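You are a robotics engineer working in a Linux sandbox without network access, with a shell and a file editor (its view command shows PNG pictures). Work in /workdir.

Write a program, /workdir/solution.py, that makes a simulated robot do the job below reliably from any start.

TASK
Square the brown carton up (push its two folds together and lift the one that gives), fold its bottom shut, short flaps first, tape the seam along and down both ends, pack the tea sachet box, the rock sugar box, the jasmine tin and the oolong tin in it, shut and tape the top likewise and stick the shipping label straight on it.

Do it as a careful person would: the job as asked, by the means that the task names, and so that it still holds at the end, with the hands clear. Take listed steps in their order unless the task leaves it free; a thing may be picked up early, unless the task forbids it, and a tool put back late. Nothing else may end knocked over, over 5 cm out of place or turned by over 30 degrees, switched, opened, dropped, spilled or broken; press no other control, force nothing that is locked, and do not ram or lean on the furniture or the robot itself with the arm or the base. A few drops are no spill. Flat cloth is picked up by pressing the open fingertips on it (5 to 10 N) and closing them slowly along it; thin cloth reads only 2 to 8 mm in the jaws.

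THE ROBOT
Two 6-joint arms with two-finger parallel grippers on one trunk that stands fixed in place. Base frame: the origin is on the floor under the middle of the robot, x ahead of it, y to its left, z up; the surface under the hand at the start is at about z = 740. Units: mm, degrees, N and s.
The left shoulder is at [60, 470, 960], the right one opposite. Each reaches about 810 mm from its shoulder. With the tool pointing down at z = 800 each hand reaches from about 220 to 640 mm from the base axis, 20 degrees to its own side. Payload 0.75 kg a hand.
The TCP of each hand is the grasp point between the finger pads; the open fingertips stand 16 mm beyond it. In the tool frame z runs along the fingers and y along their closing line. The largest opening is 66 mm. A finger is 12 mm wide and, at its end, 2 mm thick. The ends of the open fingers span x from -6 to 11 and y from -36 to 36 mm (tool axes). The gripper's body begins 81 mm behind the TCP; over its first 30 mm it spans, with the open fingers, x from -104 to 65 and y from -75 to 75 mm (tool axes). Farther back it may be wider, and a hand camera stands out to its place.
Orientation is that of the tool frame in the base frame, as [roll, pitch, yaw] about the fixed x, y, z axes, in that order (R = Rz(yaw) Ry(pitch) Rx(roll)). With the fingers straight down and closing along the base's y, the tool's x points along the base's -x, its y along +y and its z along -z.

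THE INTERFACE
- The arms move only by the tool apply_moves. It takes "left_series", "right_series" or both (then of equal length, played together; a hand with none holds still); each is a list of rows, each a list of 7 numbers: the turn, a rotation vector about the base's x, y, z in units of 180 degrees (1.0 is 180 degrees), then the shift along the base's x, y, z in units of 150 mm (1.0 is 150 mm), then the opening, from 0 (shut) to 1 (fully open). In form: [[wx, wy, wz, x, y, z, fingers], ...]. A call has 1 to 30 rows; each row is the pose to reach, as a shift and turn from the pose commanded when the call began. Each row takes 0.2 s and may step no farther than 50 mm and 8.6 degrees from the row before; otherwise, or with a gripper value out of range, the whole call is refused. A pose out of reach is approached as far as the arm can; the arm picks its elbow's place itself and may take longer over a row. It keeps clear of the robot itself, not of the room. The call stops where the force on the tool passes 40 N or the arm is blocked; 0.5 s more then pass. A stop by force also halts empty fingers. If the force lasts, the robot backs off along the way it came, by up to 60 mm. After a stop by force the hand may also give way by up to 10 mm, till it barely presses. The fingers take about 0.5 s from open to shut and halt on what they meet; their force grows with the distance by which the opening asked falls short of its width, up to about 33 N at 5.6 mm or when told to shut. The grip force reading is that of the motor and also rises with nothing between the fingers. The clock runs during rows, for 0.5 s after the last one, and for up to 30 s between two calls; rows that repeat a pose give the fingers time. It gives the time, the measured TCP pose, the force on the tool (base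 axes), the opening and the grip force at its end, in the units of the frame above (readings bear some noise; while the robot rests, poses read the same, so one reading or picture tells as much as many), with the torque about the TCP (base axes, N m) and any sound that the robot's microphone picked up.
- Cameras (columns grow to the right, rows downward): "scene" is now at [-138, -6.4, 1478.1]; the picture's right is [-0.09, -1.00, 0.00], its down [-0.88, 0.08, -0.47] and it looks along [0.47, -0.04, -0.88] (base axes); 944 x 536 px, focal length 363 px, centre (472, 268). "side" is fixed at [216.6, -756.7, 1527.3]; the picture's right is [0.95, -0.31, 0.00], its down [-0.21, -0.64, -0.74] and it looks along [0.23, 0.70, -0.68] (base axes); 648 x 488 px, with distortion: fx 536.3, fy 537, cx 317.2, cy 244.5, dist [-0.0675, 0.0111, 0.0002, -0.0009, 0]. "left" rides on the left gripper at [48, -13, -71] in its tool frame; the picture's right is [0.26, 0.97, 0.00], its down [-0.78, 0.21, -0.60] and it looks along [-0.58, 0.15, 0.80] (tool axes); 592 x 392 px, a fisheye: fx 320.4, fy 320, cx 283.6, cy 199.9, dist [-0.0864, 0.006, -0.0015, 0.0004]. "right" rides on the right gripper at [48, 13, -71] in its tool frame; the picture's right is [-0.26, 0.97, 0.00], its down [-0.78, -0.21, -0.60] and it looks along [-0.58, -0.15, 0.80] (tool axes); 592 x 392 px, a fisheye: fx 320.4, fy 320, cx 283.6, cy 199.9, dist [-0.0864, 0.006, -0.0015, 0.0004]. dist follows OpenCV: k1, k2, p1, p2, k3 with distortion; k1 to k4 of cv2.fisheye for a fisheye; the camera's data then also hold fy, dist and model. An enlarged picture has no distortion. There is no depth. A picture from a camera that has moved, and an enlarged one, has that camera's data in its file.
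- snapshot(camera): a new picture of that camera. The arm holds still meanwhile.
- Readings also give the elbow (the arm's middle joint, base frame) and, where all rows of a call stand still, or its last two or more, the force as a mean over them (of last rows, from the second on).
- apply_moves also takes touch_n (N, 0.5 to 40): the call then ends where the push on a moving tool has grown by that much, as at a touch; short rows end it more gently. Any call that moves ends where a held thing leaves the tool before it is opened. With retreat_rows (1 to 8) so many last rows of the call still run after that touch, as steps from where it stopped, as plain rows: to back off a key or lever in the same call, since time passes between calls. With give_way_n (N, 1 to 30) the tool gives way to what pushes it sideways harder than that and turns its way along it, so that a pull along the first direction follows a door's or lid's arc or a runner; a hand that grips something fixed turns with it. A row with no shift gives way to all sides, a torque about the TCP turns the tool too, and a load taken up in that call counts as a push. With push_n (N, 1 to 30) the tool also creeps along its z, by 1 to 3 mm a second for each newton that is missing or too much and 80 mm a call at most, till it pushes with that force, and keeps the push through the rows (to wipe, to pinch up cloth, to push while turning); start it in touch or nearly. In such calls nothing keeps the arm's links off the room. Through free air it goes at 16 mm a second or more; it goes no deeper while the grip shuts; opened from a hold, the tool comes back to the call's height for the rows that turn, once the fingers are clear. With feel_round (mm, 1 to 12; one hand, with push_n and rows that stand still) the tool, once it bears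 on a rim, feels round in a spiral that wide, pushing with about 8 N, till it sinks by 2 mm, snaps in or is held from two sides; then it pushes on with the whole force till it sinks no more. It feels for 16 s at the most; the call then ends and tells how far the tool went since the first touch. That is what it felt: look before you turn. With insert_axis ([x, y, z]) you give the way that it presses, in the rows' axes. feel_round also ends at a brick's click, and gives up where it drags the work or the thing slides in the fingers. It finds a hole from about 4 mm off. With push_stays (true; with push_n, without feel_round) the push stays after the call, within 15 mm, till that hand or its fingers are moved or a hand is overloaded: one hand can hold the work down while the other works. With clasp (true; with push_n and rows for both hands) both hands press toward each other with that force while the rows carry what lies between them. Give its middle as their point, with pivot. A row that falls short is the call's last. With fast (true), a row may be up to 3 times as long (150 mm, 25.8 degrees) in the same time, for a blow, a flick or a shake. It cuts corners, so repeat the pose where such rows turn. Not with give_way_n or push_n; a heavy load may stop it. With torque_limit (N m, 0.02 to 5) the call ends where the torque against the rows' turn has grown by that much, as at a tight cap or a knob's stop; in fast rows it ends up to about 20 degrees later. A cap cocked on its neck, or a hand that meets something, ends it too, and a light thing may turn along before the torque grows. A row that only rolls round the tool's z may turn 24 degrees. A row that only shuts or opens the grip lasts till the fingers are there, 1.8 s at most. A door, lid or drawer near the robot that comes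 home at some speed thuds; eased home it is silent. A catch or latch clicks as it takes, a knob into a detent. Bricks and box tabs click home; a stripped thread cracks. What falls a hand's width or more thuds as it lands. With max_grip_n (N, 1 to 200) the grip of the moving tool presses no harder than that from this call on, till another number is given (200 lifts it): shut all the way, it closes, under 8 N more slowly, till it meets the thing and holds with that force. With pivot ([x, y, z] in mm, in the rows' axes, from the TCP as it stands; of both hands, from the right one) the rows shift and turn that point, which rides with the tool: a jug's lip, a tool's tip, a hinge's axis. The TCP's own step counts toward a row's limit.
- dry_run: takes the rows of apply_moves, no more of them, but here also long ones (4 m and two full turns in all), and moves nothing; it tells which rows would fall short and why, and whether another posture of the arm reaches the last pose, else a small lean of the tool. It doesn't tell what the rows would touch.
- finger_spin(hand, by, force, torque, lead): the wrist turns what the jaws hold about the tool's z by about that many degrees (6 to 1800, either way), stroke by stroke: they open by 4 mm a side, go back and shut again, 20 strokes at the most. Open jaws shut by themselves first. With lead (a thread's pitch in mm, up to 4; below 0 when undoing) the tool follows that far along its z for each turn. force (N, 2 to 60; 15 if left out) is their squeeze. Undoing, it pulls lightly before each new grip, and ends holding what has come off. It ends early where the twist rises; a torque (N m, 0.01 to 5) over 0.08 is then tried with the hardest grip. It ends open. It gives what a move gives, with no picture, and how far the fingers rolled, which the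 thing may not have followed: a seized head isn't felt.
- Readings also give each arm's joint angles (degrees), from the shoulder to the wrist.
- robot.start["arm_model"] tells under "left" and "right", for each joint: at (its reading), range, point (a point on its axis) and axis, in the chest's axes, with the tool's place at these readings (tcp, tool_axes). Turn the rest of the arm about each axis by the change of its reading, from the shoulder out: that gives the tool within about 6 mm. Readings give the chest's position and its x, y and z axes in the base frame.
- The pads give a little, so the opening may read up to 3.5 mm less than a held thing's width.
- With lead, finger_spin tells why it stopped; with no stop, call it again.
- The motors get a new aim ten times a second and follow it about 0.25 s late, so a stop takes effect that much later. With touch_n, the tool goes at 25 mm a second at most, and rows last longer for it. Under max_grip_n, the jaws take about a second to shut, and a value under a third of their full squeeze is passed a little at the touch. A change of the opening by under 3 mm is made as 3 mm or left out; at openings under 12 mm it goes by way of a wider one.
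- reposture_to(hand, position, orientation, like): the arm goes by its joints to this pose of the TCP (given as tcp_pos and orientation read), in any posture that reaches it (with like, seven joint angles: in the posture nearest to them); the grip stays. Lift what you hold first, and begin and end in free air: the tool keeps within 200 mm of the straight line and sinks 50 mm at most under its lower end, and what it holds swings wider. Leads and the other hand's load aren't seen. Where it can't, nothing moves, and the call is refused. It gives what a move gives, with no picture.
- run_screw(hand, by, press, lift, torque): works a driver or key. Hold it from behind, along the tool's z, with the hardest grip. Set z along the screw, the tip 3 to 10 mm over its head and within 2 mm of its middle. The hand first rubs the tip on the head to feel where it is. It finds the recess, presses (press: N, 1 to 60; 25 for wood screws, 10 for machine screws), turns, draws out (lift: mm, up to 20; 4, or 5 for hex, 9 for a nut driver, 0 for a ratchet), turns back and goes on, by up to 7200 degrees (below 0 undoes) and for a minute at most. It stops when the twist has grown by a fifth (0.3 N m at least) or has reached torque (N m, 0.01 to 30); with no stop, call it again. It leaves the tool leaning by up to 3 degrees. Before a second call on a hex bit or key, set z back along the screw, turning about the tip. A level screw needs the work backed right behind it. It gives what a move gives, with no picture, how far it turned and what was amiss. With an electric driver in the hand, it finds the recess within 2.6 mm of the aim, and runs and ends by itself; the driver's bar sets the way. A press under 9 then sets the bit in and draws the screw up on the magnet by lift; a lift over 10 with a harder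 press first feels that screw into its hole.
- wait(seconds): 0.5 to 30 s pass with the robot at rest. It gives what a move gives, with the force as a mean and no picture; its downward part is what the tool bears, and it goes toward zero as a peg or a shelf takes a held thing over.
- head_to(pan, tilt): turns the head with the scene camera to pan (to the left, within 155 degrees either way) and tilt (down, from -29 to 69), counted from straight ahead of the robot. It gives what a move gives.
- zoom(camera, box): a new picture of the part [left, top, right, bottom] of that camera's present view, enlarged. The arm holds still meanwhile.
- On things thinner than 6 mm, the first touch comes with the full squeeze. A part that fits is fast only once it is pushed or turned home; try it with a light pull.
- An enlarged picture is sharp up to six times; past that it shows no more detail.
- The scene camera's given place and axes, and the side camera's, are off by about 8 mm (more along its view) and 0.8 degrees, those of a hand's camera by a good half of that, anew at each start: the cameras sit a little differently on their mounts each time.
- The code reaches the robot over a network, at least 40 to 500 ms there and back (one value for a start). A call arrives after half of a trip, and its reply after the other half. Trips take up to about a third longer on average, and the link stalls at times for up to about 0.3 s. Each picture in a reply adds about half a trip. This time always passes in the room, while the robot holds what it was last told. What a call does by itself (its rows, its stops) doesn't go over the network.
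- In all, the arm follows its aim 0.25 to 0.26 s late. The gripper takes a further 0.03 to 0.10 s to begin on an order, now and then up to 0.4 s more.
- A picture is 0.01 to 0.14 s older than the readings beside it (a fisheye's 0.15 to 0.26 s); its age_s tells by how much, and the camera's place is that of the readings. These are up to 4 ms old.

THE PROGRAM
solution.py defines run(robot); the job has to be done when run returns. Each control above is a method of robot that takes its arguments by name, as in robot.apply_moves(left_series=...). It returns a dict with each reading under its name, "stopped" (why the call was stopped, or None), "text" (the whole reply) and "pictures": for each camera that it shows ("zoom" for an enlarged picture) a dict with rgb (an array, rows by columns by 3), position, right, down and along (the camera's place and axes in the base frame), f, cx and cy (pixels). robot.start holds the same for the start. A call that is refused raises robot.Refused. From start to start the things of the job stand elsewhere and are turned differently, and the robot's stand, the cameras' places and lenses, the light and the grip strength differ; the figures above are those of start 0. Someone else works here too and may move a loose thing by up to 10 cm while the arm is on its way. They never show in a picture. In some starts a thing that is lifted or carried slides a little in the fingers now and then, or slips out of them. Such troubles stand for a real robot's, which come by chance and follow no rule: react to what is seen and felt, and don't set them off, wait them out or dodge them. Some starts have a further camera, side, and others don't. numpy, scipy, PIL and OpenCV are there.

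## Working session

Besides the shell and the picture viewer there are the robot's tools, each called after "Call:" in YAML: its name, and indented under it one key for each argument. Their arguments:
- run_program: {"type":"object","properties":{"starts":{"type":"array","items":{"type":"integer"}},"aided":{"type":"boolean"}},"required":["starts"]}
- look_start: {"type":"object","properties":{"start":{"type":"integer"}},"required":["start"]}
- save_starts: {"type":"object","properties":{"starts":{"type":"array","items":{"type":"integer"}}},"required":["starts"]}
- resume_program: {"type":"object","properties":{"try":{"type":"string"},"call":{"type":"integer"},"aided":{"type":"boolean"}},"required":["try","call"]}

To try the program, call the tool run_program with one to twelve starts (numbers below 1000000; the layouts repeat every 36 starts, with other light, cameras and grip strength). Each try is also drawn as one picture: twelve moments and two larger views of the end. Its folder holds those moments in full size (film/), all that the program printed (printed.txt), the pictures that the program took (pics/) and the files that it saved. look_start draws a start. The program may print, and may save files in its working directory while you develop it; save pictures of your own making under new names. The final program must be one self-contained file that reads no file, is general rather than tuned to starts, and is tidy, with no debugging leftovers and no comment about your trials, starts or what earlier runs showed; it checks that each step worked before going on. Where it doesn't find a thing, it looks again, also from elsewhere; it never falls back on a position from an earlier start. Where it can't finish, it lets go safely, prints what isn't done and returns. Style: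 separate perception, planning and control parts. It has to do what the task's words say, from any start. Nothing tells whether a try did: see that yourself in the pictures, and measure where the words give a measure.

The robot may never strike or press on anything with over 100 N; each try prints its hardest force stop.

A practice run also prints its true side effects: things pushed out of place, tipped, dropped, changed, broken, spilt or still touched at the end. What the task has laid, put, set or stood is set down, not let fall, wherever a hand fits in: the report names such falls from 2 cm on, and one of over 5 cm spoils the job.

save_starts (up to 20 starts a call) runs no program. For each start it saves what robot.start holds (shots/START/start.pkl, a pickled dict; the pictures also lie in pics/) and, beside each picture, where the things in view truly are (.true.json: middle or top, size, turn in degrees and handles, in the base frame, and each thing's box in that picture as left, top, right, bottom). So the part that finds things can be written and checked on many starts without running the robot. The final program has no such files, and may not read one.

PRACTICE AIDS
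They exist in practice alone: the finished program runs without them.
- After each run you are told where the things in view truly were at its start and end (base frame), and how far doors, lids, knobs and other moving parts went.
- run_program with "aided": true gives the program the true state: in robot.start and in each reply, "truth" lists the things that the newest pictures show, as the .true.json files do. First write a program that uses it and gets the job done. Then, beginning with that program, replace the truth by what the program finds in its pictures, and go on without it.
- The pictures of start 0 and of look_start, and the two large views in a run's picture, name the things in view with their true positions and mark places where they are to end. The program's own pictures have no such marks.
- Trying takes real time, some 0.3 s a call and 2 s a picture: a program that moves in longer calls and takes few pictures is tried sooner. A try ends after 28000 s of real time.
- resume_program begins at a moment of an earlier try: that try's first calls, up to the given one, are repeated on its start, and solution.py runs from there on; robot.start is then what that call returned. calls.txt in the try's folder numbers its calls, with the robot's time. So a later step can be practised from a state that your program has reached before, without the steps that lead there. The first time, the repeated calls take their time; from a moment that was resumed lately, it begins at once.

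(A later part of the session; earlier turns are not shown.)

```bash
cd /workdir && ls src && wc -l src/*.py && cat runs/079_start27/log.txt | cut -c1-220 | head -150
```

```text
a_geom.py
b_control.py
c_camera.py
d_shapes.py
e_fit.py
e_seek.py
f_room.py
g_ways.py
h_crew.py
i_job.py
z_dev.py
   201 src/a_geom.py
   273 src/b_control.py
   155 src/c_camera.py
   132 src/d_shapes.py
   152 src/e_fit.py
   240 src/e_seek.py
   148 src/f_room.py
   452 src/g_ways.py
   158 src/h_crew.py
   523 src/i_job.py
   117 src/z_dev.py
  2551 total
  [82] see carton (376,35,1,1) 0.86/4115 n3 err(-1,-0) y-0.3 
== 0 look the table over done, ck 82, t 0 cpu 37
== 1 clear the goods out of the way done, ck 110, t 0 cpu 4
  [115] see carton (377,35,1,1) 0.82/2040 n1 err(-1,-0) y-0.3 
  [128] see carton (375,34,1,1) 0.72/2745 n3 err(1,1) y-0.1 
  [129] drag_into_place | l p(375,56,763) miss(-0,-2,1) r0 F(1,-0,2) w55.4 | r p(378,-136,763) miss(-1,1,1) r0 F(1,-0,1) w55.9
  [130] drag_into_place | l p(377,24,750) miss(-1,-5,-1) r1 F(-6,10,20) w55.8 | r p(375,-164,755) miss(-1,-6,-6) r1 F(4,8,11) w55.6
  [131] drag_into_place | l p(378,16,809) miss(-2,3,0) r0 F(0,-1,-2) w55.4 | r p(374,-171,806) miss(0,2,3) r0 F(-0,-1,-2) w55.9
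  [138] see carton (379,4,-0,1) 0.84/2035 n1 err(-2,-1) y-0.7 
  [150] see carton (378,4,-1,1) 0.72/2880 n3 err(-1,-1) y-0.5 
  [151] push_folds | l p(379,134,756) miss(0,0,-3) r0 F(-0,-2,2) w6.6 | r p(378,-274,757) miss(-2,-1,-1) r0 F(1,0,1) w7.1
  [152] push_folds | l p(377,136,747) miss(2,-2,3) r1 F(-3,1,1) w6.6
  [153] push_folds | l p(378,136,744) miss(1,-2,3) r1 F(-2,3,1) w6.6
  [154] push_folds | l p(379,136,741) miss(1,-2,3) r1 F(-3,2,1) w6.6
  [155] push_folds | l p(379,135,741) miss(0,-1,1) r1 F(-7,7,8) w6.1
  [156] push_folds | l p(380,135,740) miss(-0,-1,-2) r1 F(-8,8,14) w5.4
  [157] push_folds | l p(382,135,741) miss(-2,-1,-6) r0 F(-9,10,18) w8.2
  [158] push_folds | r p(376,-275,753) miss(-0,-1,-0) r0 F(0,0,2) w7.1
  [159] push_folds | r p(376,-275,750) miss(0,-0,-0) r0 F(2,-1,2) w7.1
  [160] push_folds | r p(374,-275,746) miss(2,0,0) r0 F(-1,-1,1) w7.1
  [161] push_folds | r p(374,-276,743) miss(2,0,1) r0 F(-1,-0,2) w7.1
  [162] push_folds | r p(374,-275,742) miss(2,0,-1) r0 F(-4,-4,8) w7.0
  [163] push_folds | r p(374,-275,742) miss(2,0,-4) r0 F(-8,-7,18) w7.0
  [164] push_folds | l p(379,132,753) miss(0,-2,-0) r0 F(-1,1,-2) w6.6 | r p(373,-274,758) miss(2,3,3) r1 F(-1,0,-3) w7.1
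  [165] push_folds | l p(381,130,741) miss(-1,-0,0) r0 F(-6,7,17) w7.5 | r p(377,-271,751) miss(-1,-0,-2) r1 F(-4,-1,2) w7.1
  [166] push_folds | l p(384,125,740) miss(-5,-11,0) r1 F(-7,18,20) w7.5 | r p(377,-256,750) miss(-1,1,-1) r0 F(-3,-2,1) w7.1
  [167] push_folds | l p(383,120,741) miss(-3,5,-0) r1 F(2,3,-1) w6.6 | r p(377,-254,750) miss(-1,-3,-2) r0 F(-2,-9,0) w7.1
  [168] push_folds | l p(377,109,746) miss(2,16,-5) r2 F(-1,1,-2) w6.5 | r p(376,-239,754) miss(-0,-17,-6) r2 F(-2,-1,-1) w7.1
  [169] push_folds | l p(378,97,753) miss(2,28,-13) r4 F(0,1,-2) w6.6 | r p(376,-230,756) miss(0,-26,-8) r3 F(-2,-1,-0) w7.1
  [170] push_folds | r p(376,-217,806) miss(1,-33,-16) r4 F(-1,-0,-4) w7.1
  [171] push_folds | r p(383,-244,800) miss(-6,-6,-11) r2 F(1,1,-1) w7.1
  [172] push_folds | l p(382,136,759) miss(-2,1,2) r1 F(3,-2,-2) w6.6 | r p(379,-266,771) miss(-3,-2,-2) r1 F(2,0,2) w7.1
  [173] push_folds | l p(379,136,751) miss(1,-2,2) r1 F(-0,1,1) w6.6 | r p(374,-267,761) miss(2,0,0) r0 F(1,0,1) w7.1
  [174] push_folds | l p(379,135,740) miss(1,0,0) r0 F(-2,4,10) w7.0 | r p(375,-266,749) miss(1,0,0) r1 F(-3,-2,2) w7.1
  [175] push_folds | l p(382,129,740) miss(-3,-10,0) r1 F(-2,7,4) w6.1 | r p(376,-253,750) miss(0,2,-0) r1 F(-2,-2,2) w7.1
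  [176] push_folds | l p(379,120,743) miss(1,8,-2) r1 F(4,-3,-3) w6.6 | r p(376,-249,750) miss(0,-3,-1) r0 F(-1,-0,-1) w7.1
  [177] push_folds | l p(377,111,748) miss(3,17,-8) r2 F(0,1,-1) w6.6 | r p(373,-241,751) miss(3,-12,-2) r1 F(1,-0,-2) w7.1
  [178] push_folds | l p(378,101,757) miss(1,28,-16) r4 F(-1,1,-2) w6.6 | r p(374,-235,754) miss(2,-17,-5) r1 F(-1,-0,-2) w7.1
  [179] push_folds | r p(376,-215,805) miss(1,-32,-14) r4 F(-1,0,-3) w7.1
  [180] push_folds | r p(382,-242,799) miss(-6,-5,-9) r1 F(3,0,-0) w7.1
  [181] push_folds | l p(378,138,763) miss(2,2,-2) r1 F(4,-3,-2) w6.6 | r p(377,-264,770) miss(-1,0,-1) r0 F(2,-0,2) w7.1
  [182] push_folds | l p(379,141,752) miss(1,-2,1) r1 F(-2,2,1) w6.6 | r p(376,-263,760) miss(0,0,-1) r0 F(1,0,2) w7.1
  [183] push_folds | l p(379,140,740) miss(1,-1,0) r1 F(-6,8,14) w6.0 | r p(374,-263,746) miss(2,0,1) r0 F(-0,-0,4) w7.1
  [184] push_folds | l p(383,133,740) miss(-4,-10,0) r1 F(-6,18,20) w6.5 | r p(374,-249,746) miss(2,2,1) r0 F(-3,-3,2) w7.1
  [185] push_folds | l p(381,127,741) miss(-1,7,-0) r1 F(4,1,-2) w6.6 | r p(376,-246,747) miss(1,-2,0) r0 F(2,-3,-1) w7.1
  [186] push_folds | l p(382,127,741) miss(-3,6,-1) r1 F(1,14,-3) w6.6 | r p(376,-246,748) miss(0,-3,-0) r0 F(-0,-15,-1) w7.1
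  [187] push_folds | l p(383,127,742) miss(-4,7,-1) r1 F(-1,22,-2) w6.6 | r p(377,-246,748) miss(-1,-3,-1) r0 F(-2,-22,-0) w7.1
  [188] push_folds | r p(385,-232,800) miss(-9,-11,-11) r2 F(-4,-27,5) w7.5
  [189] raise_fold | l p(388,125,746) miss(-0,4,1) r1 F(0,1,-1) w6.5 | r p(373,-123,892) miss(4,-2,3) r1 F(-3,-6,-0) w7.1
  [190] raise_fold | r p(373,-102,893) miss(5,3,5) r1 F(-3,-4,13) w7.1
  [191] raise_fold | l p(391,177,753) miss(-3,2,-1) r1 F(2,-1,-4) w6.6
  [192] raise_fold | l p(383,198,901) miss(5,0,1) r1 F(-0,-0,-2) w6.6
  [193] raise_fold | r p(385,15,837) miss(-7,12,-8) r1 F(-6,-12,22) w7.1
  [194] raise_fold | r p(377,-112,904) miss(0,-0,2) r0 F(3,4,0) w7.1
  [195] raise_fold | r p(378,-113,963) miss(-1,1,3) r0 F(1,1,-2) w7.1
  [200] see carton (392,70,-1,81) 0.86/1965 n1 err(-2,-4) y-0.7 LBF:0 LTF:0 LW
== 2 square the carton up done, ck 200, t 0 cpu 11
  [203] see carton (392,69,-2,81) 0.86/1950 n1 err(-2,-3) y-0.1 LBF:0 LTF:0 LW
  [208] see carton (392,70,-1,81) 0.87/1990 n1 err(-2,-4) y-0.6 LBF:0 LTF:0 LW
  [221] see carton (392,69,-2,81) 0.75/3660 n3 err(-2,-3) y0.2 BBF:0 BTF:0 BW
  [236] see carton (279,4,89,1,1,2,-1,917) 0.80/1875 n1 err(-0,-4) y2.1 LBF:-0 LW:87 RBF:1 RW:87
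== 3 stand it bottom up done, ck 236, t 0 cpu 7
```

```bash
cd /workdir && wc -c src/*.py && cat src/a_geom.py src/b_control.py
```

```text
  6514 src/a_geom.py
 12958 src/b_control.py
  7671 src/c_camera.py
  5804 src/d_shapes.py
  9039 src/e_fit.py
 11973 src/e_seek.py
  6413 src/f_room.py
 20013 src/g_ways.py
  7523 src/h_crew.py
 27564 src/i_job.py
  7397 src/z_dev.py
122869 total
"""Erects, packs, tapes and labels a carton with two arms.

The parts are: geometry and the arm's model, control, perception, planning, and the job's steps.
Lengths are in mm, angles in degrees and forces in N, all in the robot's base frame.
"""
import copy
import itertools
import math
from collections import namedtuple
from functools import partial

import cv2
import numpy as np
from scipy import ndimage, optimize
from scipy.spatial.transform import Rotation


# ======================================================================================
# Geometry and the arm's model
# ======================================================================================

X, Y, Z = np.eye(3)
LEFT, RIGHT = 'left', 'right'
HANDS = (LEFT, RIGHT)
OUTWARD = {LEFT: 1, RIGHT: -1}
OTHER = {LEFT: RIGHT, RIGHT: LEFT}

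TABLE = 740.0
PLATFORM_EDGE, PLATFORM_TOP = 165.0, 833.0

JOINT_LOW = np.array([-173, -102, 6, -173, -103, -173.0])
JOINT_HIGH = np.array([173, 68, 174, 173, 124, 173.0])
UPPER_ARM, FOREARM, HAND_LENGTH = np.array([60.0, 0, 300]), 300.0, 199.7
FULL_OPENING = 66.0
TIP = np.array([0, 0, 16.0])
TOE = np.array([-6, 0, 16.0])    # the fingertips' corner on their straight side
HEEL = np.array([6, 0, 16.0])    # and on their tapered side


class Trouble(Exception):
    """A step cannot be done."""


def vec(*values):
    return np.array(values, float)


def unit(v):
    return v / math.sqrt(v @ v)


def flat(v):
    return vec(v[0], v[1], 0)


def at_height(p, z):
    return vec(p[0], p[1], z)


def cos(angle):
    return np.cos(np.radians(angle))


def sin(angle):
    return np.sin(np.radians(angle))


def tan(angle):
    return np.tan(np.radians(angle))


def atan2(y, x):
    return np.degrees(np.arctan2(y, x))


def wrap(angle, period=360):
    return (angle + period / 2) % period - period / 2


def heading(v):
    return atan2(v[1], v[0])


def toward(angle):
    return vec(cos(angle), sin(angle), 0)


def rot(axis, angle):
    return cv2.Rodrigues(unit(axis) * math.radians(angle))[0]


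def turn_of(R):
    """The rotation vector of R, in degrees."""
    return np.degrees(Rotation.from_matrix(R).as_rotvec())


def turned_by(v):
    return cv2.Rodrigues(np.radians(v))[0]


def frame(z, x):
    """Axes whose z is as given and whose x is as near to the given one as can be."""
    z = unit(z)
    x = unit(x - z * (x @ z))
    return np.column_stack([x, np.cross(z, x), z])


class Pose(namedtuple('Pose', 'p R')):
    """A position and a set of axes."""

    def at(self, *point):
        return self.p + self.R @ vec(*point)

    def place(self, part):
        """Where a part is that is given in this pose's own axes."""
        return part._replace(p=self.at(*part.p), R=self.R @ part.R)

    def inverse(self):
        return Pose(-self.p @ self.R, self.R.T)


CUBE = vec(*[(x, y, z) for x in (-1, 1) for y in (-1, 1) for z in (-1, 1)])
DRUM = vec(*[(cos(angle), sin(angle), z) for angle in range(0, 360, 15) for z in (-1, 1)])


class Block(namedtuple('Block', 'p R half paint round', defaults=(None, False))):
    """A box, or a cylinder about its own z, with its half sizes and the name of its colour."""

    def corners(self):
        return self.p + ((DRUM if self.round else CUBE) * self.half) @ self.R.T

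    def distance(self, points):
        beyond = np.abs((points - self.p) @ self.R)
        radial = np.hypot(beyond[..., :1], beyond[..., 1:2]) * X + beyond * Z
        beyond = np.where(self.round, radial, beyond) - self.half
        return np.linalg.norm(np.maximum(beyond, 0), axis=-1) + np.minimum(beyond.max(axis=-1), 0)

    def hides(self, points, eye):
        """Which of the points lie behind this block, seen from the eye."""
        origin, rays = (eye - self.p) @ self.R, (points - eye) @ self.R + 1e-9
        half = self.half * (vec(0.9, 0.9, 1) if self.round else 1) - 0.5
        a, b = (-half - origin) / rays, (half - origin) / rays
        enter, leave = np.minimum(a, b).max(axis=1), np.maximum(a, b).min(axis=1)
        return (enter < leave) & (enter > 0) & (enter < 1)


def block(low, high, paint=None, round=False):
    low, high = vec(*low), vec(*high)
    return Block((low + high) / 2, np.eye(3), np.abs(high - low) / 2, paint, round)


def stacked(blocks):
    """One block that stands for many, and gives a row of distances for each."""
    p, R, half, _, round = map(np.array, zip(*blocks))
    return Block(p[:, None], R, half[:, None], None, round[:, None, None])


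DOWN = frame(-Z, -X)
WRIST_TO_TOOL = frame(X, -Z)


def shoulder(hand):
    return vec(60, 470 * OUTWARD[hand], 960)


def arm_chain(hand, q):
    """For joint angles q: a point on each joint's axis, the axes, and the tool's position and axes."""
    s = -OUTWARD[hand]
    waist = rot(Z, s * q[0])
    elbow = shoulder(hand) + waist @ rot(Y, q[1]) @ UPPER_ARM
    forearm = waist @ rot(Y, q[1] + q[2] - 90)
    wrist = elbow + forearm[:, 0] * FOREARM
    bent = forearm @ rot(X, s * q[3]) @ rot(Y, q[4])
    R = bent @ rot(X, s * q[5]) @ WRIST_TO_TOOL
    points = np.array([shoulder(hand), shoulder(hand), elbow, wrist, wrist, wrist])
    axes = np.array([s * Z, waist[:, 1], waist[:, 1], s * forearm[:, 0], bent[:, 1], s * bent[:, 0]])
    return points, axes, wrist + R[:, 2] * HAND_LENGTH, R


def postures(hand, p, R):
    """All joint angles within range that put the tool at this pose."""
    s = -OUTWARD[hand]
    w = p - R[:, 2] * HAND_LENGTH - shoulder(hand)
    out, span, upper = np.hypot(w[0], w[1]), np.linalg.norm(w), np.linalg.norm(UPPER_ARM)
    if not 80 < span < upper + FOREARM - 2:
        return []
    lean = atan2(out, w[2]) - np.degrees(np.arccos((upper ** 2 + span ** 2 - FOREARM ** 2) / (2 * upper * span)))
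    lift = lean - atan2(UPPER_ARM[0], UPPER_ARM[2])
    pitch = atan2(upper * cos(lean) - w[2], out - upper * sin(lean))
    M = (rot(Z, heading(w)) @ rot(Y, pitch)).T @ R @ WRIST_TO_TOOL.T
    bend = np.degrees(np.arccos(np.clip(M[0, 0], -1, 1)))
    twist, roll = atan2(M[1, 0], -M[2, 0]), atan2(M[0, 1], M[0, 2])
    arm = (s * heading(w), lift, pitch + 90 - lift)
    both = (vec(*arm, s * twist, bend, s * roll), vec(*arm, s * wrap(twist + 180), -bend, s * wrap(roll + 180)))
    return [q for q in both if (q >= JOINT_LOW).all() and (q <= JOINT_HIGH).all()]


def next_posture(hand, p, R, q, jump=40):
    """The posture for this pose that follows on from q, or None."""
    near = [n for n in postures(hand, p, R) if np.abs(n - q).max() < jump]
    return min(near, key=lambda n: np.abs(n - q).max()) if near else None


# ======================================================================================
# Control
# ======================================================================================

FRICTION_LAG = np.array([0.18, 0.22, 0.13, 0.18, 0.25, 0.23])  # degrees that an unloaded joint trails by
STIFFNESS = np.array([2.7, 2.6, 3.0, 1.27, 1.3, 0.6])         # N m per degree
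JOINT_ROWS = np.array([0.3, 0.3, 0.25, 0.12, 0.17, 0.15])      # rows that a free move takes for each degree
STRAIGHT_WRIST = 14                                            # with less bend, a pose hardly fixes the posture
NO_FORCE = np.zeros(3)

# A tool pose, the opening in mm, and a force for the tool to exert at a point given in its own axes.
Goal = namedtuple('Goal', 'p R opening force point', defaults=(None, NO_FORCE, TIP))


class Unreachable(Trouble):
    """An arm has no posture or no free way for a goal."""


class Stopped(Trouble):
    """The robot ended a move early."""


def joint_lead(hand, q, play, force, point):
    """How far the joints' aim must lead q to make up for friction and sag and to exert the force."""
    points, axes, p, R = arm_chain(hand, q)
    out = np.cross(axes[1], Z)
    upper, fore = (points[2] - points[1]) @ out / 300, (points[3] - points[2]) @ out / 300
    droop = axes @ np.cross(R[:, 2], -Z)
    sag = vec(0, upper + 0.7 * fore + 0.15 * droop[1], 0.45 * fore + 0.1 * droop[2], 0.45 * droop[3],
              0.25 * droop[4], 0)
    torque = np.sum(axes * np.cross(p + R @ point - points, force), axis=1) / 1000
    flex = torque / STIFFNESS
    return (FRICTION_LAG + 0.72 * np.abs(sag - 0.3 * flex)) * play - 1.05 * sag + flex


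def between(a, b, share):
    R = turned_by(turn_of(b.R @ a.R.T) * share) @ a.R
    mix = [u + (v - u) * share for u, v in ((a.p, b.p), (a.opening, b.opening), (a.force, b.force))]
    return Goal(mix[0], R, mix[1], mix[2], b.point)


def cut(last, ways, step, turn):
    """Cuts the hands' ways, which are played together and follow on from their last goals, into short steps."""
    fine = {hand: [] for hand in ways}
    for goals in zip(*ways.values()):
        goals = {hand: goal if goal.opening is not None else goal._replace(opening=last[hand].opening)
                 for hand, goal in zip(ways, goals)}
        count = max(max(np.linalg.norm(goal.p - last[hand].p) / step,
                        np.linalg.norm(turn_of(goal.R @ last[hand].R.T)) / turn,
                        np.linalg.norm(goal.force - last[hand].force) / 5, 1) for hand, goal in goals.items())
        count = int(np.ceil(count - 1e-6))
        for hand, goal in goals.items():
            fine[hand] += [between(last[hand], goal, (k + 1) / count) for k in range(count)]
        last = goals
    return fine


class Arm:
    """What is wanted of one arm, what it was told, and what it reads."""

    def __init__(self, hand, reply):
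        self.hand = hand
        self.offsets = np.zeros(6)
        self.read(reply)
        self.goal = Goal(self.p, self.R, self.opening)
        self.trim = np.zeros(3), np.eye(3)
        self.plan_q, self.play = self.q, np.zeros(6)
        self.sent = self.aim(self.goal, self.q, self.play)

    def read(self, reply):
        self.told = (vec(*reply[self.hand + '_tcp_pos']),
                     Rotation.from_euler('xyz', reply[self.hand + '_orientation'], degrees=True).as_matrix())
        rough = np.delete(reply[self.hand + '_joint angles'], 2)
        exact = next_posture(self.hand, *self.told, rough, jump=3)
        self.q = (rough if exact is None else exact) + self.offsets
        self.p, self.R = arm_chain(self.hand, self.q)[2:]
        self.force = vec(*reply[self.hand + '_contact_force'])
        self.opening = float(reply[self.hand + '_gripper_width'])

    def calibrate(self, offsets):
        """From now on, poses are those that the arm truly has if its joints are that far beyond their readings."""
        change, self.offsets = offsets - self.offsets, offsets.copy()
        self.q, self.plan_q = self.q + change, self.plan_q + change
        self.p, self.R = arm_chain(self.hand, self.q)[2:]
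        p, R = arm_chain(self.hand, self.plan_q)[2:]
        self.goal = self.goal._replace(p=p, R=R)

    def at(self, point):
        return self.p + self.R @ point

    def goal_at(self, q):
        return Goal(*arm_chain(self.hand, q)[2:], self.goal.opening)

    def miss(self, point=TIP):
        """From where a point of the tool is to where it is wanted."""
        return self.goal.p + self.goal.R @ point - self.at(point)

    def aim(self, goal, q, play):
        p, R = arm_chain(self.hand, q - self.offsets + joint_lead(self.hand, q, play, goal.force, goal.point))[2:]
        return p + self.trim[0], R @ self.trim[1]

    def plan(self, goals):
        """For each goal of a finely cut way: the goal, its posture, the joints' play and the pose to ask for."""
        q, play, rows = self.plan_q, self.play, []
        for goal in goals:
            new = next_posture(self.hand, goal.p, goal.R, q)
            if new is None:
                raise Unreachable(f'the {self.hand} arm cannot reach {np.round(goal.p)}')
            q, play = new, np.clip(play + (new - q) / 0.1, -1, 1)
            rows.append((goal, q, play, self.aim(goal, q, play)))
        return rows

    def learn(self):
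        """In free air, what the tool misses its goal by is added to all further aims."""
        self.trim = self.trim[0] + self.goal.p - self.p, self.trim[1] @ self.R.T @ self.goal.R
        self.plan_q = self.q

    def learn_across(self, normal):
        """The same for a tool that bears on something with this normal: only what it misses by across that."""
        miss = self.miss(self.goal.point)
        self.trim = self.trim[0] + 0.8 * (miss - normal * (miss @ normal)), self.trim[1]

    def stay(self):
        """Takes the place where the tool stands for its goal."""
        self.goal = self.goal._replace(p=self.p, R=self.R, force=NO_FORCE)
        self.plan_q = self.q


class Motion:
    """Moves the arms along straight ways, making up for their soft joints."""

    def __init__(self, robot):
        self.robot = robot
        self.arms = {hand: Arm(hand, robot.start) for hand in HANDS}
        self.sounds = []

    def __getitem__(self, hand):
        return self.arms[hand]

    def call(self, name, **arguments):
        try:
            reply = getattr(self.robot, name)(**arguments)
        except self.robot.Refused as refusal:
            raise Unreachable(f'the robot refused a call: {refusal}') from refusal
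        for line in reply['text'].splitlines():
            if line.startswith('heard:'):
                self.sounds += line[len('heard:'):].replace(',', ' ').split()
        if 'left_tcp_pos' in reply:
            for arm in self.arms.values():
                arm.read(reply)
        return reply

    def cut(self, ways, step, turn):
        """The ways in short steps, shorter still where the wrist's joints turn fast."""
        ahead = list(zip(*cut({hand: self[hand].goal for hand in ways}, ways, step, turn).values()))
        done, now = [[self[hand].goal for hand in ways]], [self[hand].plan_q for hand in ways]
        while ahead:
            then = [next_posture(hand, goal.p, goal.R, q, jump=16) for hand, goal, q in zip(ways, ahead[0], now)]
            stuck = [k for k, q in enumerate(then) if q is None]
            if not stuck:
                done.append(ahead.pop(0))
                now = then
                continue
            a, b = done[-1][stuck[0]], ahead[0][stuck[0]]
            if np.linalg.norm(b.p - a.p) / 4 + np.linalg.norm(turn_of(b.R @ a.R.T)) < 0.3:
                raise Unreachable(f'the {list(ways)[stuck[0]]} arm cannot reach {np.round(b.p)}')
            ahead.insert(0, [between(u, v, 0.5) for u, v in zip(done[-1], ahead[0])])
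        return dict(zip(ways, zip(*done[1:])))

    def reaches(self, ways):
        try:
            for hand, goals in self.cut(ways, 28, 5.5).items():
                self[hand].plan(goals)
        except Unreachable:
            return False
        return True

    def move(self, ways, step=28, turn=5.5, free=True, **options):
        """Plays the hands' lists of goals; free says that they end in free air, where a miss can be learned from."""
        plans = {hand: self[hand].plan(goals) for hand, goals in self.cut(ways, step, turn).items()}
        count = len(next(iter(plans.values())))
        for first in range(0, count, 24):
            part = {hand: rows[first:first + 24] for hand, rows in plans.items()}
            reply = self.call('apply_moves', **self.series(part), **options)
            for hand, rows in part.items():
                arm = self[hand]
                arm.goal, arm.plan_q, arm.play, arm.sent = rows[-1]
            if reply['stopped']:
                if 'now the measured one' in reply['stopped']:
                    for arm in self.arms.values():
                        arm.stay()
                        arm.sent = arm.told
                raise Stopped(reply['stopped'])
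        if free:
            for hand in ways:
                self[hand].learn()

    def series(self, part):
        """The rows for apply_moves; an overlong step is halved for all hands."""
        rows = {}
        for hand, plan in part.items():
            p0, R0 = self[hand].sent
            rows[hand] = np.array([[0] * 6 + [self[hand].goal.opening]]
                                  + [[*turn_of(R @ R0.T), *(p - p0), goal.opening] for goal, _, _, (p, R) in plan])
        steps = np.max([np.maximum(np.linalg.norm(np.diff(r[:, :3], axis=0), axis=1) / 8.3,
                                   np.linalg.norm(np.diff(r[:, 3:6], axis=0), axis=1) / 48) for r in rows.values()], 0)
        times = np.concatenate([k + np.arange(1, int(s) + 2) / (int(s) + 1) for k, s in enumerate(steps)])
        scale = [180] * 3 + [150] * 3 + [FULL_OPENING]
        series = {}
        for hand, r in rows.items():
            r = np.column_stack([np.interp(times, np.arange(len(r)), column) for column in r.T]) / scale
            r[:, 6] = np.clip(r[:, 6], 0, 1)
            series[hand + '_series'] = r.tolist()
        return series

    def follow(self, hand, path, pace=1.0):
        """Moves a hand through these postures, joint by joint."""
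        arm, goals = self[hand], []
        for start, end in zip(path, path[1:]):
            count = int(np.abs(end - start) @ JOINT_ROWS / pace) + 1
            steps = list(np.linspace(start, end, count + 1)[1:])
            if start[4] * end[4] < 0:
                goals += [arm.goal_at(q) for q in steps if q[4] * np.sign(start[4]) > STRAIGHT_WRIST]
                if goals:
                    self.move({hand: goals}, 48, 8, free=False)
                goals, steps = [], [q for q in steps[:-1] if q[4] * np.sign(end[4]) > STRAIGHT_WRIST] + [end]
                self.reposture(hand, steps[0])
            goals += [arm.goal_at(q) for q in steps]
        self.move({hand: goals}, 48, 8)

    def reposture(self, hand, q):
        """Brings an arm into a posture by its joints, as is needed to pass the straight wrist."""
        arm = self[hand]
        arm.trim, arm.play = (np.zeros(3), np.eye(3)), np.zeros(6)
        p, R = arm.aim(arm.goal_at(q), q, arm.play)
        self.call('reposture_to', hand=hand, position=p.tolist(), like=np.insert(q - arm.offsets, 2, 0).tolist(),
                  orientation=Rotation.from_matrix(R).as_euler('xyz', degrees=True).tolist())
        arm.goal, arm.plan_q, arm.sent = arm.goal_at(q), q, (p, R)

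    def go(self, hand, *goals, **options):
        self.move({hand: list(goals)}, **options)

    def together(self, *pairs, **options):
        """Moves both hands through pairs of goals."""
        self.move({hand: [pair[hand] for pair in pairs] for hand in HANDS}, **options)

    def shifted(self, hand, by, **changes):
        goal = self[hand].goal
        return goal._replace(p=goal.p + by, **changes)

    def shift(self, hand, by, **options):
        self.go(hand, self.shifted(hand, by), **options)

    def settle(self, *hands, within=1.2):
        """Brings hands in free air closer to their goals."""
        for _ in range(2):
            off = [hand for hand in hands if np.linalg.norm(self[hand].miss()) > within]
            if off:
                self.move({hand: [self[hand].goal] for hand in off})

    def grip(self, hand, opening, **options):
        self.go(hand, *[self[hand].goal._replace(opening=opening)] * 2, free=False, **options)

    def feel(self, hand, direction, reach, lag=2.5, step=3.0, point=TIP):
        """Goes on in short steps till the tool is held back by lag. Says whether it was."""
        start = self[hand].miss(point) @ direction
        for _ in range(int(np.ceil(reach / step))):
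            self.shift(hand, direction * step, free=False)
            if self[hand].miss(point) @ direction - max(min(start, 1.0), -1.0) > lag:
                return True
        return False
```

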